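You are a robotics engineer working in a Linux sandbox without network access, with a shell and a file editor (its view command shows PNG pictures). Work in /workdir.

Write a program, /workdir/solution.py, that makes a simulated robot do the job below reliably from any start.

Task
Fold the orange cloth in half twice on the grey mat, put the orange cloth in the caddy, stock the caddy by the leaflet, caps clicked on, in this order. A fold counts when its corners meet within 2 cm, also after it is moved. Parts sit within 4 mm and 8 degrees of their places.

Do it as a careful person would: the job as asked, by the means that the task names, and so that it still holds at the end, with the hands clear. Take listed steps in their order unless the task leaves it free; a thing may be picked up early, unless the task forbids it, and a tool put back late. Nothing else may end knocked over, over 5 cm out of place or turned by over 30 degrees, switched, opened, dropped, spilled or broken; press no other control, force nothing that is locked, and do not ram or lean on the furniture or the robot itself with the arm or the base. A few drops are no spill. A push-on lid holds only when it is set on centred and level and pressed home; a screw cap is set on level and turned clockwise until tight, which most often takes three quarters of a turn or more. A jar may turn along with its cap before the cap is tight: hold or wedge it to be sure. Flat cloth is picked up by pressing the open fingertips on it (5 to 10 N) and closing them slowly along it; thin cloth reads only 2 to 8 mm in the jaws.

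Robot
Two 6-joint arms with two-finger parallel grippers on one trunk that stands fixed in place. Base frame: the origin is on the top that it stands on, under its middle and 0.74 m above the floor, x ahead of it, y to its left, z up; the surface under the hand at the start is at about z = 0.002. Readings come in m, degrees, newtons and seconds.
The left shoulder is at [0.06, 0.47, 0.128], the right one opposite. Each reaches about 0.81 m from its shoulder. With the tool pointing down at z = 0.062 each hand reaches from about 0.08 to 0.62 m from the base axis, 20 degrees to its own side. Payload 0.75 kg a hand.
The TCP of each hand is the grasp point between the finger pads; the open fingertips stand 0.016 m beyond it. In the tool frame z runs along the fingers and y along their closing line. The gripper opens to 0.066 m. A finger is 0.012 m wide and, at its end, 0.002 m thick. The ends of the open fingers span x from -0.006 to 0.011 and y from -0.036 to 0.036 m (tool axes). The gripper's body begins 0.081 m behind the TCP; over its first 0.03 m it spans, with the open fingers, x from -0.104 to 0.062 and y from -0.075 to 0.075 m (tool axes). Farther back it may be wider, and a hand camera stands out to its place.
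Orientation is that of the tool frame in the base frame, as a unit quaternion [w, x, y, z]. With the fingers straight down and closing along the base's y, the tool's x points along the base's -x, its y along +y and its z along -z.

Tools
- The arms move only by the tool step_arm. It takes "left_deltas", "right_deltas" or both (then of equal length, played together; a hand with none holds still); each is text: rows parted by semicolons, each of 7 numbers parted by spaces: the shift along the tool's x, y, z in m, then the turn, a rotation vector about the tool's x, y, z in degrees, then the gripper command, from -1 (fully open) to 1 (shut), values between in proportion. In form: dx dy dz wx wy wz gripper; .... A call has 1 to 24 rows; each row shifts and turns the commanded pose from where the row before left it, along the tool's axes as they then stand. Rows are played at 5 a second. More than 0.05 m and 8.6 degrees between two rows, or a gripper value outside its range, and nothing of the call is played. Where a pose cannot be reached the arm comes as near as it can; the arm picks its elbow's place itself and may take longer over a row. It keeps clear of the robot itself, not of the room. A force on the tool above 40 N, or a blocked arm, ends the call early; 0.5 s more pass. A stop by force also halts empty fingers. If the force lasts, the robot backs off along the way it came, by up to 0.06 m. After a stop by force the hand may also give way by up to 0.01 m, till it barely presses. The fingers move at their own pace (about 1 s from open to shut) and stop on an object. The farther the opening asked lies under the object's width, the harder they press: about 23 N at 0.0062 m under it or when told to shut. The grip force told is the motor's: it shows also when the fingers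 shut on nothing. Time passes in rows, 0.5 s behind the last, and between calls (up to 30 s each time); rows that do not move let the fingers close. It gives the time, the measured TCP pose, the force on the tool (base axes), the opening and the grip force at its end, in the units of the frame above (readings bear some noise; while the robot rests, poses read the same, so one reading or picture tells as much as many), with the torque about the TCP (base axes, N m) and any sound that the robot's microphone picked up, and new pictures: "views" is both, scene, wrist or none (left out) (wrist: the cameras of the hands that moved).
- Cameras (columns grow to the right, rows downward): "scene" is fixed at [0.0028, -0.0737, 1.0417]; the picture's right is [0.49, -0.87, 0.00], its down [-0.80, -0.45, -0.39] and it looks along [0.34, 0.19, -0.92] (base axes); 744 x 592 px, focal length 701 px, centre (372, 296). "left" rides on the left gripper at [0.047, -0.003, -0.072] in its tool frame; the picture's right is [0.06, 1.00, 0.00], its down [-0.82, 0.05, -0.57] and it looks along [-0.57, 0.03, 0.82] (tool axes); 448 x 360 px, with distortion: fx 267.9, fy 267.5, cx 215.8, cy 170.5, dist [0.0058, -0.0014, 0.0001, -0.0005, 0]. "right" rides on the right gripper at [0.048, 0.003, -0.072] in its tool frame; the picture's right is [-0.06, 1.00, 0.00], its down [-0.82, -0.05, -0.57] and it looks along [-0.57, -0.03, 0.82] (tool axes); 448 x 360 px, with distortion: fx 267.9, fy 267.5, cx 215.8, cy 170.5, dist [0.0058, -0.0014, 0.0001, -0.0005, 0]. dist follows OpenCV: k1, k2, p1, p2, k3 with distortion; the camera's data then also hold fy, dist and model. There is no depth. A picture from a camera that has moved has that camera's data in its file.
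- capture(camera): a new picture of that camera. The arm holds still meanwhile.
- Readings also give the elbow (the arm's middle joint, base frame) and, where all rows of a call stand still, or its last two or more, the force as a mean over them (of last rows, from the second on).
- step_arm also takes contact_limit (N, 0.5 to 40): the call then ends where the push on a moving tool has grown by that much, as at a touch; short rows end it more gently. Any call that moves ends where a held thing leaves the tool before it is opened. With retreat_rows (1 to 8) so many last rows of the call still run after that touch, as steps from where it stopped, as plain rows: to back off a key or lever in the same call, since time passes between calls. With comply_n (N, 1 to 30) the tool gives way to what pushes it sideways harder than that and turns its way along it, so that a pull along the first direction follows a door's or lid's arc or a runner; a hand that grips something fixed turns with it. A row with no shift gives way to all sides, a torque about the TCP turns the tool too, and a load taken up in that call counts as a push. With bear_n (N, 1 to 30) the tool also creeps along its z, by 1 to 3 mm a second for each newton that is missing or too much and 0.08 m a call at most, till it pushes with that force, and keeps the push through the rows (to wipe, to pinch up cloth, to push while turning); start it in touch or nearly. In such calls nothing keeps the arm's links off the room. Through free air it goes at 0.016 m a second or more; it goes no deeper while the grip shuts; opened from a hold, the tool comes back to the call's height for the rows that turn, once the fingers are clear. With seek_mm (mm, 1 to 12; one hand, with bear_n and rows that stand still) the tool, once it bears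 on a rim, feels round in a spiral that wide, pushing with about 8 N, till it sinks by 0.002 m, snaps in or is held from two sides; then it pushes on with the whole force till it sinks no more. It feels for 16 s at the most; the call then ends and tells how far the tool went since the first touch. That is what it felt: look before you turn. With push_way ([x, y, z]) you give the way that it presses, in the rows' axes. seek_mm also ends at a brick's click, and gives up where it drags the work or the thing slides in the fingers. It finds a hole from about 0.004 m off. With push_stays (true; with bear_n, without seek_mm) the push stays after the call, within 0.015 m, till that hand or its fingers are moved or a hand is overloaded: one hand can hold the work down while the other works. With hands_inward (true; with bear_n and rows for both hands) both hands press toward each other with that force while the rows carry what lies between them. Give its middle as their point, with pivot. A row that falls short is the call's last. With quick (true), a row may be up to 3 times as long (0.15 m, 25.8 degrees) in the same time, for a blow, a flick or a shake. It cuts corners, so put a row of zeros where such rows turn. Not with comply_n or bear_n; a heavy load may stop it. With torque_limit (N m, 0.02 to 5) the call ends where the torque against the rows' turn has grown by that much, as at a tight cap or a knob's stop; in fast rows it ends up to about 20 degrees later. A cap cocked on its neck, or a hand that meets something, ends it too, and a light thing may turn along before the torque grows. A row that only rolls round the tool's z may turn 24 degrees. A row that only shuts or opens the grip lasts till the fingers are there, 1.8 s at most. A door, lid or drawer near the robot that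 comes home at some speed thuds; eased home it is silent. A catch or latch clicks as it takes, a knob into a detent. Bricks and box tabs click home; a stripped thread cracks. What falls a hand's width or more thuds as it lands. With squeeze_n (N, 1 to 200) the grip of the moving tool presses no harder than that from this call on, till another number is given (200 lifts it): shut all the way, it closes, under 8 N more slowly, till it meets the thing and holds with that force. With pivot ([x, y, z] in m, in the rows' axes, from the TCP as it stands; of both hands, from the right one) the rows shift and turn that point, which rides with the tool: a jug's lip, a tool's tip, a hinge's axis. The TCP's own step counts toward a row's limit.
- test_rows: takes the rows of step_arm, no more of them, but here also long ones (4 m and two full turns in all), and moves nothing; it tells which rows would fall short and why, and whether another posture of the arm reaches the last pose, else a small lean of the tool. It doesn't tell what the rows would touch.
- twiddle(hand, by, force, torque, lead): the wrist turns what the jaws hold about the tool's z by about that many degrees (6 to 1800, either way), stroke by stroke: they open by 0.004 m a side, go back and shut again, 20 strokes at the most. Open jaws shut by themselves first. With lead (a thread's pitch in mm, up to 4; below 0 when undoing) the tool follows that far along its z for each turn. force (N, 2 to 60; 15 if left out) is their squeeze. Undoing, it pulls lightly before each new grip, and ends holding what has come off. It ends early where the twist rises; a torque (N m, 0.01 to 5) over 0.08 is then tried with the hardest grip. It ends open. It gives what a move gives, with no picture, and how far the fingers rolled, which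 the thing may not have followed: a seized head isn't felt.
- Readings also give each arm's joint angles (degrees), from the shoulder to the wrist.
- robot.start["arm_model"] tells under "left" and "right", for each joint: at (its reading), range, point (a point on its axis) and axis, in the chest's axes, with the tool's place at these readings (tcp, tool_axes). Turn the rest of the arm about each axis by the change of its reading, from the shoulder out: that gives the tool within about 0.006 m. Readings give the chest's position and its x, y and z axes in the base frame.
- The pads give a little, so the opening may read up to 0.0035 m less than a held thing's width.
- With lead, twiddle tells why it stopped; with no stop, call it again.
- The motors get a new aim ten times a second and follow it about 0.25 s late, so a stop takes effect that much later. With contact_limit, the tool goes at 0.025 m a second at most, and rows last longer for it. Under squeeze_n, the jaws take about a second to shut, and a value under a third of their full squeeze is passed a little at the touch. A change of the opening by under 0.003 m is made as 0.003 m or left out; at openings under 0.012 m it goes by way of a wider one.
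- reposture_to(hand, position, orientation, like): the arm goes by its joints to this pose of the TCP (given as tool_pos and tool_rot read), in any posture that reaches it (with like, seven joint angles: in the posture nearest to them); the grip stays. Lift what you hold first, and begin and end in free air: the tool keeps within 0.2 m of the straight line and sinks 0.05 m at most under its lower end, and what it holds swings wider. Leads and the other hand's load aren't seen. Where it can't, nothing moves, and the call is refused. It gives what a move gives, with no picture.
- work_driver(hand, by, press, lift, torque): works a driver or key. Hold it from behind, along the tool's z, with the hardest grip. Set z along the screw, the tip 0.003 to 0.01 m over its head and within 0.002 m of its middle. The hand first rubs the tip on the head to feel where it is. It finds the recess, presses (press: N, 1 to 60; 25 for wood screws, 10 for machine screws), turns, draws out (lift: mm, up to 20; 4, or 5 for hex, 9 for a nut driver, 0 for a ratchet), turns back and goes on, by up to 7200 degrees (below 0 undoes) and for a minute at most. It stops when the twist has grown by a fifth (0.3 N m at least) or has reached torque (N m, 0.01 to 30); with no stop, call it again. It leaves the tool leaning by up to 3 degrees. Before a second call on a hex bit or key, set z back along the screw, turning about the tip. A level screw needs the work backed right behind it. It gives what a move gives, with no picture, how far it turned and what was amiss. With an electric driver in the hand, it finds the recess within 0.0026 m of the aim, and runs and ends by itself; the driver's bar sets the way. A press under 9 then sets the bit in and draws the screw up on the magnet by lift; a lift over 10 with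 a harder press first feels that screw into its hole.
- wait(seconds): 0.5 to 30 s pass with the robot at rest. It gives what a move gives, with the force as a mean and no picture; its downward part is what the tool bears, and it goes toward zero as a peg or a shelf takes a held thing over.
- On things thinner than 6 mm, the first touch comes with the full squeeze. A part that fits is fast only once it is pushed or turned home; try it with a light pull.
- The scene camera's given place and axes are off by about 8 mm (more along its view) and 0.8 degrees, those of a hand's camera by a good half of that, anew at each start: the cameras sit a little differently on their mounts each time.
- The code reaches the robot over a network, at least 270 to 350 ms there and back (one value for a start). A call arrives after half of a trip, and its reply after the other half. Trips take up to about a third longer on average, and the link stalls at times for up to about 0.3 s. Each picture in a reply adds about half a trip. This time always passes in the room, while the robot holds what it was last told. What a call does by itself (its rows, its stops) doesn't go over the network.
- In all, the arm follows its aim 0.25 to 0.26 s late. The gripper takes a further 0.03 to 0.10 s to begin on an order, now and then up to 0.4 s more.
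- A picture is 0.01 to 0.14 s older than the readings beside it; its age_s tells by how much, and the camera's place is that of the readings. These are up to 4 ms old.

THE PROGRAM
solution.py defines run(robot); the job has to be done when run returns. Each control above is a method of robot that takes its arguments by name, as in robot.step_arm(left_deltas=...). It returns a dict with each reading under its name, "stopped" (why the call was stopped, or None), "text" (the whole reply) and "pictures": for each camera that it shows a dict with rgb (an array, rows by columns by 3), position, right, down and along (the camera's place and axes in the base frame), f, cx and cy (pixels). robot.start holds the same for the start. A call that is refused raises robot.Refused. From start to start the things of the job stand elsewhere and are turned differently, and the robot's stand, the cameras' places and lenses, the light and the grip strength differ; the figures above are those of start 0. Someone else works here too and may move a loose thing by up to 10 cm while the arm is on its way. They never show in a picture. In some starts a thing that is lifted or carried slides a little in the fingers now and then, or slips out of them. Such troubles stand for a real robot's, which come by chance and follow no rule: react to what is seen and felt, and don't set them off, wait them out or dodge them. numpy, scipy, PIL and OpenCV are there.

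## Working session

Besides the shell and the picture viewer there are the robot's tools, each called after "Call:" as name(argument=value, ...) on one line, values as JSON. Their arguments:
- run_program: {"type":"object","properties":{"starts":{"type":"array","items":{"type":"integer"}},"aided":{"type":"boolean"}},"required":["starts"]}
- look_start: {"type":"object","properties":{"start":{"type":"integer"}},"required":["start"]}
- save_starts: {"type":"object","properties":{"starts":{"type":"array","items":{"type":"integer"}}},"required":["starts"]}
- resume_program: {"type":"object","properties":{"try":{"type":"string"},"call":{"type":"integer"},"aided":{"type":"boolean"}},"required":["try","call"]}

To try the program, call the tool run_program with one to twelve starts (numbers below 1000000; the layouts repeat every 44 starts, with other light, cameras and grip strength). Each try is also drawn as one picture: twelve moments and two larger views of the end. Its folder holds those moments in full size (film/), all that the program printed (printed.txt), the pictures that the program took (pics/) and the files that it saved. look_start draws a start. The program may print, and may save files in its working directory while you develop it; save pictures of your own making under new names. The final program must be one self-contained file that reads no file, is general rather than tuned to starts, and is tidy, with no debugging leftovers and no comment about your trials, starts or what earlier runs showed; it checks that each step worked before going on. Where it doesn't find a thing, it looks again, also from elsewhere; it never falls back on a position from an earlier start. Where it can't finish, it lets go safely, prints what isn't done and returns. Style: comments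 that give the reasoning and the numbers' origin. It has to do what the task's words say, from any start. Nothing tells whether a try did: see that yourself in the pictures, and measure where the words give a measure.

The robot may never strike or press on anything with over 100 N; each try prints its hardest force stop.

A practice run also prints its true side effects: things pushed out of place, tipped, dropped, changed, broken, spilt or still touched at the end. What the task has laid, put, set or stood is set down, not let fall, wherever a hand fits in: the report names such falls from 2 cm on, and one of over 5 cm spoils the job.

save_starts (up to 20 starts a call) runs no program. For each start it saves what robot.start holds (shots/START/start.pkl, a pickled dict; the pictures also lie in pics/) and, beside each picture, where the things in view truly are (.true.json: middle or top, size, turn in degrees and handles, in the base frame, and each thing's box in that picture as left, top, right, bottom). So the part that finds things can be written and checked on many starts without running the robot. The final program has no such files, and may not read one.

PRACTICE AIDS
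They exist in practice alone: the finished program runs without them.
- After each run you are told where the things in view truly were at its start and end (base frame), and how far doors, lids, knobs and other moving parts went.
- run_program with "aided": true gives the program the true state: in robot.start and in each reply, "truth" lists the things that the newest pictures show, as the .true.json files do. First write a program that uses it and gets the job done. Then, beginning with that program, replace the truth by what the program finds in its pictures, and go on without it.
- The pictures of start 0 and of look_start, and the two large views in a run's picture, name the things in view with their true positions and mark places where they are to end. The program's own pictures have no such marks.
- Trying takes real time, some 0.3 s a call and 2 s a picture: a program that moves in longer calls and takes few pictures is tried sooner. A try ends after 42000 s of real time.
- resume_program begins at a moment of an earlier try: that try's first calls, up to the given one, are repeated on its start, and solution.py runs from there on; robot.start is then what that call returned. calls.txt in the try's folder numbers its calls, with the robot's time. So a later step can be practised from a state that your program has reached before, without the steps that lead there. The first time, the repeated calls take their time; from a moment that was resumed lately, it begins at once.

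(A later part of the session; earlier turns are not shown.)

```bash
cd /workdir; cat src/a_kin.py src/b_view.py
```

```text
"""Fold a cloth twice, lay it in the caddy and stock the caddy as its leaflet shows.

Lengths are in m and angles in degrees. Poses are (position, rotation matrix) in the base frame.
"""
import itertools

import cv2
import numpy as np
from scipy import ndimage
from scipy.optimize import least_squares
from scipy.spatial.transform import Rotation


class Trouble(Exception):
    """A step that cannot be finished."""


# ---------------------------------------------------------------------------------------------
# Geometry and kinematics
# ---------------------------------------------------------------------------------------------

UP = np.array([0.0, 0.0, 1.0])
FINGERS_DOWN = np.diag([-1.0, 1.0, -1.0])

# The chain of robot.start["arm_model"] with all joints at zero: a turning base, shoulder, elbow
# and a wrist whose three axes meet in one point.
SHOULDER = {"left": np.array([0.06, 0.47, 0.128]), "right": np.array([0.06, -0.47, 0.128])}
UPPER_ARM = np.array([0.0595, 0.0, 0.3])
FOREARM = 0.3
WRIST_TO_TCP = 0.2
JOINT_RANGE = np.array([[-175, 175], [-104, 70], [2, 178], [-175, 175], [-105, 126], [-175, 175]])

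# The gripper. The middle of the fingertips' end lies 0.016 beyond the TCP and, as they span x
# from -0.006 to 0.011, a little to the camera's side.
FULL_OPENING = 0.066
TIP = np.array([0.0023, 0.0, 0.016])
CAMERA_AT = np.array([0.047, 0.0, -0.072])
CAMERA_LOOKS = np.array([-0.573, 0.0, 0.819])


def rot_y(angle):
    c, s = np.cos(np.radians(angle)), np.sin(np.radians(angle))
    return np.array([[c, 0, s], [0, 1, 0], [-s, 0, c]])


def rot_z(angle):
    c, s = np.cos(np.radians(angle)), np.sin(np.radians(angle))
    return np.array([[c, -s, 0], [s, c, 0], [0, 0, 1]])


def rot(vector):
    """The matrix of a rotation vector."""
    return cv2.Rodrigues(np.radians(np.asarray(vector, float)))[0]


def rotvec(matrix):
    return Rotation.from_matrix(matrix).as_rotvec(degrees=True)


def norm(v):
    return np.linalg.norm(v, axis=-1)


def unit(v):
    return v / (norm(v)[..., None] + 1e-12)


def heading(v):
    return np.degrees(np.arctan2(v[1], v[0]))


def toward(angle):
    """The level unit vector with this heading."""
    return rot_z(angle)[:, 0]


def wrap(angle, period=360):
    return (angle + period / 2) % period - period / 2


def at_height(p, z):
    return np.array([p[0], p[1], z])


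def tool_rot(yaw, lean=0.0, bank=0.0):
    """Fingers down with the camera looking along yaw; lean swings the tips forward along yaw.

    The closing line stays level, so that both fingertips meet a flat top together, unless bank
    swings the tips to the left.
    """
    return rot_z(yaw) @ rot([bank, 0, 0]) @ rot_y(-lean) @ FINGERS_DOWN


def forward(side, q):
    """TCP position and rotation at joint angles q, with each joint's point and axis."""
    base = rot_z(q[0])
    upper = base @ rot_y(q[1])
    fore = upper @ rot_y(q[2])
    rolled = fore @ rot_z(q[3])
    bent = rolled @ rot_y(q[4])
    tool = bent @ rot_z(q[5])
    elbow = SHOULDER[side] + upper @ UPPER_ARM
    wrist = elbow + fore[:, 2] * FOREARM
    points = np.array([SHOULDER[side], SHOULDER[side], elbow, wrist, wrist, wrist])
    axes = np.array([UP, base[:, 1], upper[:, 1], fore[:, 2], rolled[:, 1], bent[:, 2]])
    return wrist + tool[:, 2] * WRIST_TO_TCP, tool, points, axes


def inverse(side, p, R):
    """Joint angles for a TCP pose, elbow up and wrist bent down. Out of reach: arm straight."""
    wrist = p - R[:, 2] * WRIST_TO_TCP - SHOULDER[side]
    upper = norm(UPPER_ARM)
    offset = np.degrees(np.arctan2(UPPER_ARM[0], UPPER_ARM[2]))
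    cos_bend = (wrist @ wrist - upper ** 2 - FOREARM ** 2) / (2 * upper * FOREARM)
    bend = np.arccos(np.clip(cos_bend, -1, 1))
    slant = np.arctan2(norm(wrist[:2]), wrist[2])
    slant -= np.arctan2(FOREARM * np.sin(bend), upper + FOREARM * np.cos(bend))
    q = [heading(wrist), np.degrees(slant) - offset, np.degrees(bend) + offset]
    M = (rot_z(q[0]) @ rot_y(q[1] + q[2])).T @ R
    return np.array(q + [heading(M[:, 2]), np.degrees(np.arccos(np.clip(M[2, 2], -1, 1))),
                         heading([-M[2, 0], M[2, 1]])])


def reachable(side, p, R, margin=6):
    """The margin covers the joints' zero errors. A nearly straight elbow or wrist is shunned,
    since there small steps of the tool ask for large turns of the joints."""
    q = inverse(side, p, R)
    inside = np.all(q > JOINT_RANGE[:, 0] + margin) and np.all(q < JOINT_RANGE[:, 1] - margin)
    return bool(inside and q[2] > 28 + margin and q[4] > 15 and abs(q[3]) < 100)


def jacobian(side, q):
    """TCP shift (m) and turn (rad) for one radian of each joint."""
    p, _, points, axes = forward(side, q)
    return np.hstack([np.cross(axes, p - points), axes]).T


def gravity_torque(side, q):
    """The joints' load from rough link masses; only its run with the posture matters."""
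    _, R, points, axes = forward(side, q)
    elbow, wrist = points[2], points[3]
    links = [(2, 0.8, (SHOULDER[side] + elbow) / 2), (3, 0.6, (elbow + wrist) / 2),
             (5, 0.5, wrist + R[:, 2] * 0.07), (6, 0.1, wrist + R @ [-0.06, 0, 0.1])]
    torque = np.zeros(6)
    for joints, mass, centre in links:
        arm = centre - points[:joints]
        torque[:joints] += 9.81 * mass * (arm[:, 0] * axes[:joints, 1] - arm[:, 1] * axes[:joints, 0])
    return torque


def between(side, start, end, fractions):
    """Poses on the straight way. The tool rolls the way round that its last joint allows."""
    (p0, R0), (p1, R1) = start, end
    swing, roll = swing_and_roll(side, start, end)
    return [(p0 + (p1 - p0) * t, rot(swing * t) @ R0 @ rot_z(roll * t)) for t in fractions]


def swing_and_roll(side, start, end):
    R0, R1 = start[1], end[1]
    axis = np.cross(R0[:, 2], R1[:, 2])
    swing = unit(axis) * np.degrees(np.arctan2(norm(axis), R0[:, 2] @ R1[:, 2]))
    roll = heading(((rot(swing) @ R0).T @ R1)[:, 0])
    by_joint = inverse(side, *end)[5] - inverse(side, *start)[5]
    return swing, roll + 360 * np.round((by_joint - roll) / 360)


def looking_at(target, yaw, lean, height):
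    """The TCP pose at this height whose camera has the target in the middle of its picture."""
    R = tool_rot(yaw, lean)
    ray, offset = R @ CAMERA_LOOKS, R @ CAMERA_AT
    return target - ray * (height + offset[2] - target[2]) / -ray[2] - offset, R
# ---------------------------------------------------------------------------------------------
# Pictures, and the calibration of the arms from them
# ---------------------------------------------------------------------------------------------

# Sizes of the mat and the caddy, measured in pictures. The caddy's own frame has x along the
# row of sockets, from the first to the last of the leaflet, and y from them toward the tray.
MAT_HALF = np.array([0.21, 0.19])
MAT_TOP = 0.002
BLOCK = (np.array([-0.1, -0.125, 0.0]), np.array([0.1, -0.063, 0.024]))
TRAY = (np.array([-0.1, -0.063, 0.0]), np.array([0.1, 0.125, 0.034]))
TRAY_MIDDLE = np.array([0.0, 0.031, 0.004])
TRAY_HALF = np.array([0.096, 0.09])
SOCKETS = np.array([[x, -0.094, 0.024] for x in (-0.07025, -0.01925, 0.02875, 0.07075)])
SOCKET_RADII = (0.0165, 0.0215, 0.013, 0.0175)
SOCKET_DEPTH = 0.02

# Colours are told by ln(red / green) and ln(blue / green), which shade hardly changes. Each
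# camera's cast is taken out by bringing the wooden top to these values.
WOOD = np.array([0.25, -0.48])


class Edges:
    """Points on a thing's edges, with the edge's direction and the normals of both its faces."""

    def __init__(self, rows):
        self.at, self.along, self.first, self.second = (np.array(c, float) for c in zip(*rows))


def box_edges(low, high, spacing=0.009):
    rows, axes = [], np.eye(3)
    for a, i, j in itertools.product(range(3), (0, 1), (0, 1)):
        b, c = (a + 1) % 3, (a + 2) % 3
        count = max(1, int((high[a] - low[a]) / spacing))
        for t in (np.arange(count) + 0.5) / count:
            p = np.empty(3)
            p[a], p[b], p[c] = low[a] + (high[a] - low[a]) * t, (low, high)[i][b], (low, high)[j][c]
            rows.append((p, axes[a], axes[b] * (2 * i - 1), axes[c] * (2 * j - 1)))
    return rows


MAT_EDGES = Edges(r for r in box_edges(np.r_[-MAT_HALF, 0], np.r_[MAT_HALF, MAT_TOP])
                  if r[0][2] == MAT_TOP)
CADDY_EDGES = Edges(r for r in box_edges(*BLOCK) + box_edges(*TRAY) if r[0][1] != TRAY[0][1])
RIM_EDGES = Edges((centre + radius * toward(a), toward(a + 90), -toward(a), -toward(a))
                  for centre, radius in zip(SOCKETS, SOCKET_RADII) for a in range(0, 360, 15))


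def finger_lines(opening, sign):
    """The corners of a fingertip and the directions of the two long edges that outline the finger
    in its hand's camera (tool frame; triangulated from pictures at several openings)."""
    near, far = (np.array([x, sign * opening / 2, TIP[2]]) for x in (0.0074, -0.0028))
    return near, far, np.array([0.18, sign * 0.511, -1]), np.array([-0.363, sign * 0.101, -1])


def finger_edges(opening):
    rows = []
    for sign in (-1, 1):
        near, far, outer, inner = finger_lines(opening, sign)
        for start, way, steps, out in ((near, outer, np.linspace(0.002, 0.03, 14), [1, 0, 0]),
                                       (far, inner, np.linspace(0.003, 0.055, 20), [0, -sign, 0]),
                                       (near, far - near, np.linspace(0.2, 0.8, 6), [0, -sign, 0])):
            rows += [(start + way * t, unit(way), out, out) for t in steps]
    return Edges(rows)


def read_pose(reply, side):
    turn = Rotation.from_quat(np.roll(reply[side + "_tool_rot"], -1))
    return np.array(reply[side + "_tool_pos"], float), turn.as_matrix()


def sample(image, pixels, order=1, outside=None):
    mode = {"mode": "nearest"} if outside is None else {"cval": outside}
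    return ndimage.map_coordinates(image, [pixels[..., 1], pixels[..., 0]], order=order, **mode)


def blobs(mask, least):
    """The connected parts of a mask with at least so many pixels, the largest first."""
    count, labels, stats, _ = cv2.connectedComponentsWithStats(mask.astype(np.uint8))
    order = sorted(range(1, count), key=lambda k: -stats[k, cv2.CC_STAT_AREA])
    return [labels == k for k in order if stats[k, cv2.CC_STAT_AREA] >= least]


def grow(mask, pixels):
    """The mask widened by so many pixels, or narrowed for a negative number."""
    disc = cv2.getStructuringElement(cv2.MORPH_ELLIPSE, (2 * abs(pixels) + 1,) * 2)
    return (cv2.dilate if pixels > 0 else cv2.erode)(mask.astype(np.uint8), disc) > 0


class View:
    """A hand camera's picture with the best estimate of where it was taken."""

    def __init__(self, reply, side, world):
        picture = reply["pictures"][side]
        self.side, self.world, self.rgb = side, world, picture["rgb"]
        self.shape = self.rgb.shape[:2]
        self.opening = reply[side + "_opening"]
        p, R = read_pose(reply, side)
        self.joints = inverse(side, p, R)
        axes = np.array([picture["right"], picture["down"], picture["along"]]).T
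        self.given_mount = R.T @ (picture["position"] - p), R.T @ axes
        self.given_focal = np.array([picture["f"], picture.get("fy", picture["f"])])
        self.centre = np.array([picture["cx"], picture["cy"]]) - 0.5
        self.radial = picture.get("dist", [0.0])[0]
        self.play = np.zeros(6)     # what the arm's model misses in this one posture
        self.smooth = cv2.GaussianBlur(self.rgb.astype(np.float32), (0, 0), 0.7) + 4
        world.mounts.setdefault(side, self.given_mount)
        self.balance()
        self.place()

    def balance(self):
        cast = self.world.casts.get(self.side, np.zeros(2))
        image = self.smooth * np.exp([-cast[0], 0, -cast[1]]).astype(np.float32)
        red, green, blue = np.moveaxis(image, 2, 0)
        level = image.mean(axis=2)
        self.light = np.log(level)
        self.red, self.blue = np.log(red / green), np.log(blue / green)
        # Differences instead of ratios keep a blurred edge in its place.
        self.tealness, self.warmth = (green - red) / level, (red - blue) / level
        wood = (np.abs(self.red - WOOD[0]) < 0.12) & (np.abs(self.blue - WOOD[1]) < 0.15)
        self.table_light = np.median(self.light[wood] if wood.mean() > 0.02 else self.light)

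    def place(self):
        """Take up the newest calibration."""
        self.tool = self.world.tool_pose(self.side, self.joints, self.play)
        self.at, self.axes = self.world.camera_pose(self.side, self.tool)
        self.focal = self.given_focal * (1 + self.world.arm(self.side)[FOCAL] / 100)
        mask = np.zeros(self.shape, np.uint8)
        for sign in (-1, 1):
            near, far, outer, inner = finger_lines(self.opening, sign)
            # The last two corners take in the bulge at the finger's root.
            corners = [near, far, far + inner * 0.085, near + outer * 0.055,
                       near + outer * 0.046 + [0.005, 0, 0], near + outer * 0.046 + [0.005, sign * 0.05, 0],
                       near + outer * 0.07 + [-0.03, sign * 0.05, 0]]
            outline = self.pixels(self.from_tool(np.array(corners)))
            cv2.fillConvexPoly(mask, cv2.convexHull(np.round(outline).astype(np.int32)), 1)
        self.free = ~grow(mask, 3)

    def from_tool(self, points):
        return self.tool[0] + points @ self.tool[1].T

    def depth(self, points):
        return (points - self.at) @ self.axes[:, 2]

    def pixels(self, points):
        local = (points - self.at) @ self.axes
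        flat = local[..., :2] / np.maximum(local[..., 2:], 0.005)
        bulge = 1 + self.radial * np.minimum((flat ** 2).sum(-1, keepdims=True), 2)
        return flat * bulge * self.focal + self.centre

    def rays(self, pixels):
        flat = (np.asarray(pixels, float) - self.centre) / self.focal
        flat = flat / (1 + self.radial * (flat ** 2).sum(-1, keepdims=True))
        return np.concatenate([flat, np.ones_like(flat[..., :1])], axis=-1) @ self.axes.T

    def on_plane(self, pixels, z):
        rays = self.rays(pixels)
        return self.at + rays * (z - self.at[2]) / np.minimum(rays[..., 2:], -1e-3)

    def sees(self, points):
        return (sample(self.free, self.pixels(points), 0, False) > 0) & (self.depth(points) > 0.02)

    def find_edges(self, points, along, outward, image, span, least, free=None):
        """Search across predicted edges for where the image falls most steeply going outward.

        Gives the indices of the points with such a fall, its pixels and the pixel normals.
        """
        start = self.pixels(points)
        tangent = unit(self.pixels(points + along * 1e-3) - start)
        normal = tangent[:, ::-1] * [1, -1]
        normal *= np.sign(((self.pixels(points + outward * 1e-3) - start) * normal).sum(1))[:, None]
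        steps = np.arange(-span - 2, span + 2.1, 0.5)
        line = start[:, None] + steps[None, :, None] * normal[:, None]
        profile = np.mean([sample(image, line + k * tangent[:, None]) for k in (-1.5, 0, 1.5)], 0)
        steps, fall = steps[2:-2], profile[:, :-4] - profile[:, 4:]
        fall = fall * sample(self.free if free is None else free, line[:, 2:-2], 0, False)
        peak = np.argmax(fall * (1 - 0.3 * np.abs(steps) / span), 1).clip(1, len(steps) - 2)
        before, top, after = (fall[np.arange(len(points)), peak + k] for k in (-1, 0, 1))
        shift = 0.25 * (before - after) / np.minimum(before - 2 * top + after, -1e-6)
        found = start + (steps[peak] + shift.clip(-0.5, 0.5))[:, None] * normal
        good = np.flatnonzero((top > least) & (before > 0) & (after > 0) & (self.depth(points) > 0.02))
        return good, found[good], normal[good]

    def slopes(self, points, normals):
        """How far the points' pixels move along the normals for a m of their own motion."""
        local = (points - self.at) @ self.axes
        scaled = normals * self.focal / local[:, 2:]
        along = -(scaled * local[:, :2]).sum(1, keepdims=True) / local[:, 2:]
        return np.hstack([scaled, along]) @ self.axes.T

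    def teal(self):
        return (self.red < -0.3) & (self.blue > -0.42) & (self.blue < 0.1 - 0.1 * self.red)

    def grey(self):
        return (np.abs(self.red) < 0.15) & (np.abs(self.blue) < 0.25)

    def orange(self):
        return (self.red > 0.2 - 0.36 * self.blue) & (self.blue < -0.2) & (self.red < -1.5 * self.blue)


def moved(pose, change):
    """A pose shifted by change[:3] (mm) and turned by change[3:] about its own origin."""
    return pose[0] + change[:3] * 1e-3, rot(change[3:]) @ pose[1]


def difference(pose, other):
    return np.r_[(pose[0] - other[0]) * 1e3, rotvec(pose[1] @ other[1].T)]


# What is unknown about an arm, with its likely size (mm, degrees, degrees per N m, per cent).
# The tool is some mm and 2 to 6 degrees off its reading and the camera about 5 mm and 0.4 degrees
# off its given mount; these terms explain that to about 1 mm and 0.15 degrees, the PLAY.
ZEROS, SAG, STAND, MOUNT, FOCAL = slice(0, 6), slice(6, 12), slice(12, 18), slice(18, 24), 24
ARM_SPREAD = np.r_[1.5, 1, 1.2, 2.5, 2.5, 2, 0.01, 0.04, 0.4, 0.7, 0.7, 2,
                   6, 3, 3, 0.25, 0.25, 0.01, 4, 4, 4, 0.25, 0.25, 0.25, 0.5]
PLAY = np.r_[0.8, 0.8, 0.8, 0.15, 0.15, 0.15]
# The caddy may rest with one end on the mat, hence its leeway in height and tilt.
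THING_SPREAD = {"mat": np.r_[30, 30, 0.05, 0.01, 0.01, 6], "caddy": np.r_[30, 30, 0.6, 0.15, 0.15, 8]}
SLOTS = {"left": slice(0, 25), "right": slice(25, 50), "mat": slice(50, 56), "caddy": slice(56, 62)}


class World:
    """One least-squares estimate of both arms' errors and of the mat's and caddy's poses."""

    def __init__(self):
        self.state, self.prior = np.zeros(62), np.zeros(62)
        self.cov = np.diag(np.r_[ARM_SPREAD, ARM_SPREAD, THING_SPREAD["mat"], THING_SPREAD["caddy"]] ** 2)
        self.rough, self.mounts, self.casts = {}, {}, {}

    def arm(self, side):
        return self.state[SLOTS[side]]

    def pose(self, thing):
        return moved(self.rough[thing], self.state[SLOTS[thing]])

    def point(self, thing, own):
        p, R = self.pose(thing)
        return p + np.asarray(own) @ R.T

    def own(self, thing, points):
        p, R = self.pose(thing)
        return (points - p) @ R

    def put(self, thing, x, y, yaw):
        """Start afresh from a rough pose of the thing."""
        slot = SLOTS[thing]
        self.rough[thing] = np.array([x, y, 0.0]), rot_z(yaw)
        self.state[slot] = self.prior[slot] = 0
        self.cov[slot, :] = self.cov[:, slot] = 0
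        self.cov[slot, slot] = np.diag(THING_SPREAD[thing] ** 2)

    def tool_pose(self, side, joints, play=np.zeros(6), errors=None):
        """Where the tool truly is at these joint readings."""
        e = self.arm(side) if errors is None else errors
        p, R, _, _ = forward(side, joints + e[ZEROS] + e[SAG] * gravity_torque(side, joints))
        origin, tilt = moved((SHOULDER[side], np.eye(3)), e[STAND])
        return moved((origin + tilt @ (p - SHOULDER[side]), tilt @ R), play)

    def joints_for(self, side, pose):
        """The joint readings at which the tool truly has this pose."""
        e = self.arm(side)
        origin, tilt = moved((SHOULDER[side], np.eye(3)), e[STAND])
        joints = inverse(side, SHOULDER[side] + tilt.T @ (pose[0] - origin), tilt.T @ pose[1]) - e[ZEROS]
        return joints - e[SAG] * gravity_torque(side, joints)

    def camera_pose(self, side, tool, errors=None):
        e = self.arm(side) if errors is None else errors
        p, R = moved(self.mounts[side], e[MOUNT])
        return tool[0] + tool[1] @ p, tool[1] @ R

    def learn_cast(self, views):
        """The commonest warm colour in a camera's pictures of the table is the wood's."""
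        side = views[0].side
        old = self.casts.get(side, np.zeros(2))
        warm = np.concatenate([np.stack([v.red, v.blue], -1)[v.free & (v.light > 4)][::5] for v in views])
        counts, reds, blues = np.histogram2d(*(warm + old).T, (np.arange(0.1, 0.48, 0.01),
                                                               np.arange(-0.72, -0.27, 0.01)))
        i, j = np.unravel_index(ndimage.gaussian_filter(counts, 3).argmax(), counts.shape)
        self.casts[side] = np.array([reds[i], blues[j]]) - WOOD
        for view in views:
            view.balance()

    def sightings(self, view, thing, span):
        """Edge points of a thing in a view: a list of (points, their pixels, pixel normals)."""
        if thing == "fingers":
            e = finger_edges(view.opening)
            points, R = view.from_tool(e.at), view.tool[1]
            i, found, normal = view.find_edges(points, e.along @ R.T, e.first @ R.T, -view.light, span,
                                               0.25, np.ones(view.shape, bool))
            return [(points[i], found, normal)]
        p, R = self.pose(thing)
        plans = {"mat": [(MAT_EDGES, -view.warmth, span, 0.15)],
                 "caddy": [(CADDY_EDGES, view.tealness, span, 0.15), (RIM_EDGES, view.light, min(span, 8), 0.12)]}
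        result = []
        for e, image, reach, least in plans[thing]:
            points, along, first, second = p + e.at @ R.T, e.along @ R.T, e.first @ R.T, e.second @ R.T
            keep = view.sees(points)
            if e is CADDY_EDGES:    # only its outline: there one face is seen and the other is not
                sight = view.at - points
                keep &= ((sight * first).sum(1) > 0) != ((sight * second).sum(1) > 0)
            outward = (first + second) * ([1, 1, 0] if e is MAT_EDGES else 1)
            i, found, normal = view.find_edges(points[keep], along[keep], outward[keep], image, reach, least)
            inside, outside = found - 2.5 * normal, found + 2.5 * normal
            if e is MAT_EDGES:
                fits = (sample(view.warmth, inside) < 0.3) & (sample(view.tealness, inside) < 0.2)
                fits &= sample(view.red, outside) < 0.45
            else:
                fits = sample(view.tealness, outside if e is RIM_EDGES else inside) > 0.2
            result.append((points[keep][i][fits], found[fits], normal[fits]))
        return result

    def adjust(self, views, things, spans, keep=True):
        """Fit the estimate to the things' edges in these views, searching ever closer (pixels).

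        With keep the result becomes the prior knowledge, so a view should be kept only once.
        """
        weight = np.linalg.inv(self.cov)
        for span in spans:
            normal, gradient, plays = weight.copy(), weight @ (self.state - self.prior), []
            for view in views:
                view.place()
                H, g = self.equations(view, things, span)
                own = np.linalg.inv(H[-6:, -6:] + np.diag(PLAY ** -2.0))
                pull = g[-6:] + view.play / PLAY ** 2
                normal += H[:-6, :-6] - H[:-6, -6:] @ own @ H[-6:, :-6]
                gradient += g[:-6] - H[:-6, -6:] @ own @ pull
                plays.append((own @ pull, own @ H[-6:, :-6]))
            step = -np.linalg.solve(normal, gradient)
            self.state += step
            for view, (alone, coupled) in zip(views, plays):
                view.play = view.play - alone - coupled @ step
        if keep:
            self.prior, self.cov = self.state.copy(), np.linalg.inv(normal)
        for view in views:
            view.place()

    def equations(self, view, things, span):
        """Normal equations of one view in the state and, last, the view's own play."""
        side, size, camera = view.side, len(self.state) + 6, (view.at, view.axes)
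        motion = np.zeros((6, size))    # of the camera, for each unknown
        for k, change in enumerate(np.eye(FOCAL + 1)[:FOCAL] * 1e-3):
            errors = self.arm(side) + change
            tool = self.tool_pose(side, view.joints, view.play, errors)
            motion[:, SLOTS[side].start + k] = difference(self.camera_pose(side, tool, errors), camera) * 1e3
        for k, change in enumerate(np.eye(6) * 1e-3):
            motion[:, k - 6] = difference(self.camera_pose(side, moved(view.tool, change)), camera) * 1e3
        on_mount = np.zeros(size, bool)
        on_mount[SLOTS[side]][MOUNT] = True

        def rigid(slopes, arms):
            return np.hstack([slopes * 1e-3, np.radians(np.cross(arms, slopes))])

        H, g = np.zeros((size, size)), np.zeros(size)
        for thing in things:
            for points, found, normal in self.sightings(view, thing, span):
                shown, slopes = view.pixels(points), view.slopes(points, normal)
                J = -rigid(slopes, points - view.at) @ motion
                if thing == "fingers":
                    J *= on_mount
                else:
                    J[:, SLOTS[thing]] = rigid(slopes, points - self.pose(thing)[0])
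                J[:, SLOTS[side].start + FOCAL] = ((shown - view.centre) * normal).sum(1) / 100
                miss = ((shown - found) * normal).sum(1)
                # Neighbouring points share their errors, so each counts as good to 1 pixel only.
                scale = max(1.0, span / 5)
                weights = 1 / (scale ** 2 + (miss * 1.5) ** 2)
                H += J.T @ (J * weights[:, None])
                g += J.T @ (weights * miss)
        return H, g

    def support(self, views, thing):
        """How many points of each kind of the thing's edges lie within a pixel of the estimate."""
        return np.sum([[np.sum(np.abs(((view.pixels(points) - found) * normal).sum(1)) < 1)
                        for points, found, normal in self.sightings(view, thing, 4)] for view in views], 0)

    def copy(self):
        return [part.copy() for part in (self.state, self.prior, self.cov, self.rough)]

    def restore(self, saved, views=()):
        self.state, self.prior, self.cov, self.rough = (part.copy() for part in saved)
        for view in views:
            view.play = np.zeros(6)
            view.place()


class Map:
    """A square grid over the table, for what the views show as seen from straight above."""

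    def __init__(self, low, high, cell):
        self.low, self.cell = np.array(low[:2], float), cell
        self.shape = tuple(np.ceil((np.array(high[:2]) - self.low) / cell).astype(int)[::-1])

    def points(self, z):
        rows, columns = np.indices(self.shape)
        return self.to_table(np.stack([columns, rows], -1), z)

    def to_table(self, cells, z):
        xy = self.low + np.asarray(cells) * self.cell
        return np.concatenate([xy, np.full_like(xy[..., :1], z)], axis=-1)

    def to_cells(self, points):
        return (np.asarray(points)[..., :2] - self.low) / self.cell

    def warp(self, view, image, z):
        """The image on the plane at height z, and where the view sees that plane."""
        points = self.points(z)
        return sample(image.astype(np.float32), view.pixels(points)), view.sees(points)


TABLE = Map((-0.1, -0.65), (0.7, 0.65), 0.005)


def find_rectangle(views, colour, half, z):
    """x, y and yaw (up to half a turn) of the rectangle that this colour fills best, or None."""
    votes, seen = np.zeros(TABLE.shape), np.zeros(TABLE.shape)
    for view in views:
        mask, visible = TABLE.warp(view, colour(view), z)
        votes += (2 * mask - 1) * visible
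        seen += visible
    votes = (votes / np.maximum(seen, 1)).astype(np.float32)
    reach = int(norm(half) / TABLE.cell) + 6
    offsets = np.moveaxis(np.indices((2 * reach + 1,) * 2)[::-1] - reach, 0, -1) * TABLE.cell
    best = (0.15 * 4 * half.prod() / TABLE.cell ** 2, None)    # less than that is no find
    for yaw in range(0, 180, 3):
        beyond = (np.abs(offsets @ rot_z(yaw)[:2, :2]) - half).max(-1)
        # The colour should fill the rectangle and be missing from a band around it.
        kernel = np.where(beyond < 0, 1, np.where(beyond < 0.025, -1, 0)).astype(np.float32)
        score = cv2.filter2D(votes, -1, kernel, borderType=cv2.BORDER_CONSTANT)
        _, top, _, cell = cv2.minMaxLoc(score)
        if top > best[0]:
            best = top, (*TABLE.to_table(cell, z)[:2], yaw)
    return best[1]


WIDE = (30, 22, 16, 11, 8, 6, 4, 3, 3)      # 6 degrees of error are 28 pixels
CLOSE = (8, 5, 3, 3)


def find_caddy(world, views, others=()):
    """Find the caddy anew. Its outline leaves the heading open; the sockets' rims settle it."""
    rough = find_rectangle(views, View.teal, np.array([0.1, 0.125]), 0.02)
    if rough is None:
        return False
    saved, tries = world.copy(), []
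    for quarter in range(4):
        world.put("caddy", rough[0], rough[1], rough[2] + 90 * quarter)
        world.adjust(views, ("caddy", *others), WIDE, keep=False)
        outline, rims = world.support(views, "caddy")
        tries.append((outline + 2 * rims, rims, world.copy()))
        world.restore(saved, views)
    _, rims, best = max(tries, key=lambda t: t[0])
    if rims >= 15:
        world.restore(best, views)
    return rims >= 15
```

```bash
cd /workdir; cat src/c_arm.py src/d_room.py
```

```text
# ---------------------------------------------------------------------------------------------
# Moving the arms
# ---------------------------------------------------------------------------------------------

ROWS_PER_CALL = 24
ROW_TURN = 6.0      # of the 8.6 degrees that a row may turn; the rest is room for the trailing
TRAVEL = 0.03       # m a row (0.15 m/s) in free air
SAFE_Z = 0.19       # the fingertips then clear the tallest part, 0.118, with a cap in them


def trailing(side, joints, way):
    """How far each joint's command lies ahead of its reading; way (-1 to 1) is how it last turned.

    Measured in free air: the friction has a fixed part and one that grows with the load, and the
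    shoulder also droops under the load.
    """
    load = gravity_torque(side, joints)
    friction = np.array([0.12, 0.15, 0.1, 0.12, 0.12, 0.12]) + np.array([0, 0.1, 0.07, 0, 0, 0]) * np.abs(load)
    return way * friction - np.array([0, 0.17, 0, 0, 0, 0]) * load


class Arms:
    """Both arms, addressed in true poses.

    Rows are steps from the last command, which is never told. It is taken to lie ahead of the
    joint readings by the trailing, so each move also makes up for what the one before fell short.
    """

    def __init__(self, robot, world):
        self.robot, self.world, self.reply = robot, world, robot.start
        self.way = {side: np.zeros(6) for side in SHOULDER}
        self.jaws = {side: self.opening(side) for side in SHOULDER}

    def joints(self, side):
        return inverse(side, *read_pose(self.reply, side))

    def pose(self, side):
        return self.world.tool_pose(side, self.joints(side))

    def tip(self, side):
        p, R = self.pose(side)
        return p + R @ TIP

    def opening(self, side):
        return self.reply[side + "_opening"]

    def play(self, tracks, look=False, **options):
        """Run equally long tracks of (joint readings, opening), one per hand, as rows."""
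        count = len(next(iter(tracks.values())))
        for first in range(0, count, ROWS_PER_CALL):
            rows = {side + "_deltas": self.rows(side, track[first:first + ROWS_PER_CALL])
                    for side, track in tracks.items()}
            last = first + ROWS_PER_CALL >= count
            self.reply = self.robot.step_arm(**rows, views="wrist" if look and last else "none", **options)
            dbg_move(self, {s: t[first:first + ROWS_PER_CALL] for s, t in tracks.items()}, options)  #DBG
            if self.reply["stopped"]:
                return False
        return True

    def rows(self, side, track):
        before, lines = self.joints(side), []
        p0, R0 = forward(side, before + trailing(side, before, self.way[side]))[:2]
        for joints, self.jaws[side] in track:
            # A joint that is asked for a tenth of a degree or more counts as turning that way.
            self.way[side] = np.clip(self.way[side] + 20 * (joints - before), -1, 1)
            p, R = forward(side, joints + trailing(side, joints, self.way[side]))[:2]
            grip = np.clip(1 - 2 * self.jaws[side] / FULL_OPENING, -1, 1)
            lines.append(" ".join(f"{v:.6f}" for v in (*R0.T @ (p - p0), *rotvec(R0.T @ R), grip)))
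            before, p0, R0 = joints, p, R
        return "; ".join(lines)

    def track(self, routes, step):
        """Tracks along routes of poses; the hands pass their n-th poses at the same time."""
        tracks = {side: [] for side in routes}
        here = {side: self.pose(side) for side in routes}
        for leg in zip(*routes.values()):
            count = 1
            for side, end in zip(routes, leg):
                swing, roll = swing_and_roll(side, here[side], end)
                count = max(count, norm(end[0] - here[side][0]) / step, np.hypot(norm(swing), roll) / ROW_TURN)
            count = int(np.ceil(count))
            for side, end in zip(routes, leg):
                poses = between(side, here[side], end, np.arange(1, count + 1) / count)
                tracks[side] += [(self.world.joints_for(side, pose), self.jaws[side]) for pose in poses]
                here[side] = end
        return tracks

    def move_all(self, routes, step=TRAVEL, rest=0, look=False, **options):
        tracks = self.track(routes, step)
        # A picture is up to 0.14 s older than its readings, so the hand rests a row before it.
        rest = max(rest, int(look))
        return self.play({side: t + t[-1:] * rest for side, t in tracks.items()}, look, **options)

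    def move(self, side, *route, **options):
        return self.move_all({side: route}, **options)

    def set_jaws(self, openings, rows=1, look=False, **options):
        tracks = {side: [(self.joints(side), o)
                         for o in np.linspace(self.jaws[side], opening, rows + 1)[1:]]
                  for side, opening in openings.items()}
        return self.play(tracks, look, **options)

    def settle(self, poses, within=0.001, tries=3):
        """Move again till the fingertips lie this close to where the poses put them."""
        for _ in range(tries):
            off = {side: [pose] for side, pose in poses.items()
                   if norm(self.tip(side) - pose[0] - pose[1] @ TIP) > within}
            if off:
                self.move_all(off, rest=1)

    def view(self, side):
        """The hand's picture at the end of the last move, or a new one."""
        if side not in self.reply.get("pictures", {}):
            self.reply = {**self.reply, "pictures": self.robot.capture(camera=side)["pictures"]}
        return View(self.reply, side, self.world)

    def look(self, poses):
        self.move_all({side: [pose] for side, pose in poses.items()}, look=True)
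        return [self.view(side) for side in poses]


# ---------------------------------------------------------------------------------------------
# The first look round
# ---------------------------------------------------------------------------------------------

def survey_pose(x, y, yaw):
    return np.array([x, y, 0.27]), tool_rot(yaw, -12)


# Places over the table from which the cameras cover all that the hands can reach. The fingers hide
# the lower corners of a picture, so the views overlap and turn.
SURVEY = [{"left": survey_pose(*left), "right": survey_pose(*right)} for left, right in (
    ((0.33, 0.42, 0), (0.27, -0.16, 10)), ((0.30, 0.24, 0), (0.25, -0.30, 40)),
    ((0.33, 0.20, -50), (0.36, -0.34, 90)), ((0.27, 0.32, -110), (0.20, -0.22, -10)),
    ((0.30, 0.42, -150), (0.40, -0.26, 130)), ((0.42, 0.36, -120), (0.30, -0.22, 60)))]
PARKED = {"left": (np.array([0.30, 0.36, 0.27]), tool_rot(-20)),
          "right": (np.array([0.28, -0.44, 0.27]), tool_rot(20))}


def check_poses(side, target, turns, leans, height):
    """Reachable poses that look at the target from several sides."""
    outward = heading(target - SHOULDER[side])
    poses = [looking_at(target, outward + turn, lean, height) for turn, lean in zip(turns, leans)]
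    return [pose for pose in poses if reachable(side, *pose) and pose[0][0] < 0.45]


def survey(arms):
    """Find the mat and the caddy, and calibrate both arms on them. Gives the views."""
    world = arms.world
    arms.set_jaws({side: FULL_OPENING for side in SHOULDER})
    views = [view for poses in SURVEY for view in arms.look(poses)]
    for side in SHOULDER:
        own = [view for view in views if view.side == side]
        world.mounts[side] = (np.mean([v.given_mount[0] for v in own], 0),
                              Rotation.from_matrix([v.given_mount[1] for v in own]).mean().as_matrix())
        world.learn_cast(own)
    world.adjust(views, ("fingers",), WIDE)

    mat = find_rectangle(views, View.grey, MAT_HALF, MAT_TOP)
    if mat is None:
        raise Trouble("the mat was not found")
    world.put("mat", *mat)
    if not find_caddy(world, [view for view in views if view.side == "left"], ("mat",)):
        raise Trouble("the caddy was not found")
    world.adjust(views, ("mat", "caddy"), WIDE, keep=False)

    # Lower and leaning postures, like those of the work, pin the joints' zeros down.
    middle = world.pose("mat")[0]
    for offset, turns, leans in (((0.12, 0.1), (-25, 25), (25, 10)), ((-0.1, 0.1), (-70, 0, 70), (0, 20, 0)),
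                                 ((0.1, -0.1), (-40, 40), (-15, 15))):
        for pose in check_poses("right", middle + [*offset, 0], turns, leans, 0.16):
            views += arms.look({"right": pose})
    arms.move("right", PARKED["right"])
    for target, turns, leans in ((world.point("caddy", SOCKETS.mean(0)), (-100, -35, 35, 100), (0, -15, 0, 0)),
                                 (middle + [-0.05, 0.13, 0], (-20, 15), (15, 30)),
                                 (middle + [0.08, 0.08, 0], (0,), (35,))):
        for pose in check_poses("left", target, turns, leans, 0.18):
            views += arms.look({"left": pose})
    arms.move("left", PARKED["left"])
    world.adjust(views, ("mat", "caddy"), WIDE)
    return views
# ---------------------------------------------------------------------------------------------
# Keeping clear of things
# ---------------------------------------------------------------------------------------------


def box_points(low, high, spacing=0.014):
    ticks = [np.linspace(a, b, 2 + int((b - a) / spacing)) for a, b in zip(low, high)]
    grid = np.stack(np.meshgrid(*ticks), -1).reshape(-1, 3)
    return grid[((grid == low) | (grid == high)).any(1)]


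def box_distance(points, low, high):
    beyond = np.maximum(low - points, points - high)
    return norm(np.maximum(beyond, 0)) + np.minimum(beyond.max(-1), 0)


def post_distance(points, foot, radius, height):
    """Distance from an upright cylinder."""
    out, up = norm(points[..., :2] - foot[:2]) - radius, points[..., 2] - foot[2] - height
    return np.hypot(np.maximum(out, 0), np.maximum(up, 0)) + np.minimum(np.maximum(out, up), 0)


# Pictures show the gripper's body as a cross within its stated box: the fingers' rail, a housing
# on a stalk, the camera opposite it, and the wrist behind them (tool frame).
HAND_BOXES = np.array([[[-0.035, -0.075, -0.125], [0.035, 0.075, -0.081]],
                       [[-0.106, -0.027, -0.145], [-0.035, 0.027, -0.081]],
                       [[0.035, -0.013, -0.1], [0.064, 0.013, -0.065]],
                       [[-0.038, -0.038, -0.24], [0.038, 0.038, -0.125]]])
BODY_POINTS = np.vstack([box_points(*box) for box in HAND_BOXES])
FOREARM_RADIUS = 0.045


def finger_points(opening):
    """Points round both fingers, which widen from their ends as finger_lines() tells."""
    back = np.linspace(0, 0.09, 16)[:, None, None]
    across, out = np.linspace(0, 1, 5)[:, None], np.linspace(0, 1, 3)
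    x = (0.0074 + 0.18 * back) * across + np.maximum(-0.0028 - 0.363 * back, -0.033) * (1 - across)
    y = opening / 2 + np.minimum(0.002 + 0.511 * back, 0.042) * out
    finger = np.stack(np.broadcast_arrays(x, y, TIP[2] - back), -1).reshape(-1, 3)
    return np.vstack([finger, finger * [1, -1, 1]])


def forearm_points(side, pose):
    elbow, wrist = forward(side, inverse(side, *pose))[2][2:4]
    return np.linspace(elbow, wrist, 9)


def hands_gap(poses):
    """The room between the two hands and their forearms."""
    gaps = []
    for side, other in itertools.permutations(poses):
        (p, R), (q, S) = poses[side], poses[other]
        for points, radius in ((p + BODY_POINTS[::2] @ R.T, 0), (forearm_points(side, (p, R)), FOREARM_RADIUS)):
            gaps += [box_distance((points - q) @ S, *box).min() - radius for box in HAND_BOXES]
    left, right = (forearm_points(side, poses[side]) for side in SHOULDER)
    return min(*gaps, norm(left[:, None] - right).min() - 2 * FOREARM_RADIUS)


class Room:
    """What stands on the table."""

    def __init__(self, world):
        self.world, self.feet = world, {}

    def on_table(self, p):
        """Whether a part can stand here: beside the caddy, short of the leaflet, within reach."""
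        return (box_distance(self.world.own("caddy", p), BLOCK[0], TRAY[1]) > 0.003
                and -0.08 < p[0] < self.world.pose("mat")[0][0] + 0.21
                and 0.09 < norm((p - SHOULDER["left"])[:2]) < 0.68)

    def distance(self, points, skip=()):
        # The leaflet leans back by 36 degrees from about the mat's far edge, on the caddy's side.
        mat = self.world.pose("mat")[0]
        leaflet = np.maximum((mat[0] + 0.168 - points[:, 0]) * 0.81 + points[:, 2] * 0.59,
                             mat[1] + 0.21 - points[:, 1])
        found = [leaflet, mat[0] + 0.36 - points[:, 0], post_distance(points, np.zeros(3), 0.045, 1)]
        found += [post_distance(points, shoulder, 0.075, 0.06) for shoulder in SHOULDER.values()]
        own = self.world.own("caddy", points)
        inside_tray = (TRAY_HALF - np.abs(own - TRAY_MIDDLE)[:, :2]).min(1)
        found += [box_distance(own, *BLOCK), np.maximum(box_distance(own, *TRAY), inside_tray)]
        for name, foot in self.feet.items():
            if name not in skip:
                found += [post_distance(points, foot, *post) for post in PARTS[name].posts]
        return np.min(found, 0)

    def clearance(self, pose, opening, skip=()):
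        """The least room round the hand. The table counts only for what is not a finger."""
        p, R = pose
        body, fingers = p + BODY_POINTS @ R.T, p + finger_points(opening) @ R.T
        return min(body[:, 2].min(), self.distance(np.vstack([body, fingers]), skip).min())


def tip_pose(tip, angles):
    """The TCP pose that has the fingertips' end at this place; angles as tool_rot() takes them."""
    R = tool_rot(*angles)
    return tip - R @ TIP, R


def strain(side, pose):
    """A cost, in the measure of degrees of tilt, that grows as the elbow straightens."""
    return 3 * max(0, 62 - inverse(side, *pose)[2]) if reachable(side, *pose) else np.inf


def stances(room, side, choices, opening, rises=(0,), skip=(), most=30):
    """The usable ones among (cost, fingertip place, angles), best first, also when so much higher."""
    rated = [(cost + np.hypot(*angles[1:]) + max(strain(side, tip_pose(tip + UP * h, angles)) for h in rises),
              tip, angles) for cost, tip, angles in choices]
    usable = []
    for cost, tip, angles in sorted(rated, key=lambda choice: choice[0]):
        if cost == np.inf or len(usable) == most:
            break
        clear = min(room.clearance(tip_pose(tip + UP * h, angles), opening, skip) for h in rises)
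        if clear > 0.008:
            usable.append((cost + 3000 * max(0, 0.022 - clear), tip, angles))
    return sorted(usable, key=lambda choice: choice[0])


def best_stance(room, choices, opening, rises=(0,)):
    """For one hand or two that leave each other room: {side: (fingertip place, angles)}, or None."""
    each = [stances(room, side, options, opening, rises, most=60) for side, options in choices.items()]
    for together in sorted(itertools.product(*each), key=lambda pair: sum(choice[0] for choice in pair)):
        stance = {side: choice[1:] for side, choice in zip(choices, together)}
        if len(stance) == 1 or hands_gap({side: tip_pose(*stance[side]) for side in stance}) > 0.02:
            return stance
    return None


def travel(arms, goals, look=False):
    """Up to the safe height, across and down. A hand that would be in the way is parked first."""
    def routes(ends):
        result = {}
        for side, (q, S) in ends.items():
            p, R = arms.pose(side)
            result[side] = [(at_height(p, max(p[2], SAFE_Z)), R), (at_height(q, max(q[2], SAFE_Z)), S), (q, S)]
        return result

    def roomy(ends):
        ways = {side: [arms.pose(side)] * 9 for side in SHOULDER}
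        ways.update({side: between(side, *route[:2], np.linspace(0.2, 1, 8)) + route[2:]
                     for side, route in routes(ends).items()})
        return all(hands_gap(dict(zip(ways, poses))) > 0.015 for poses in zip(*ways.values()))

    if not roomy(goals):
        arms.move_all(routes(PARKED))
    return arms.move_all(routes(goals), look=look)
```

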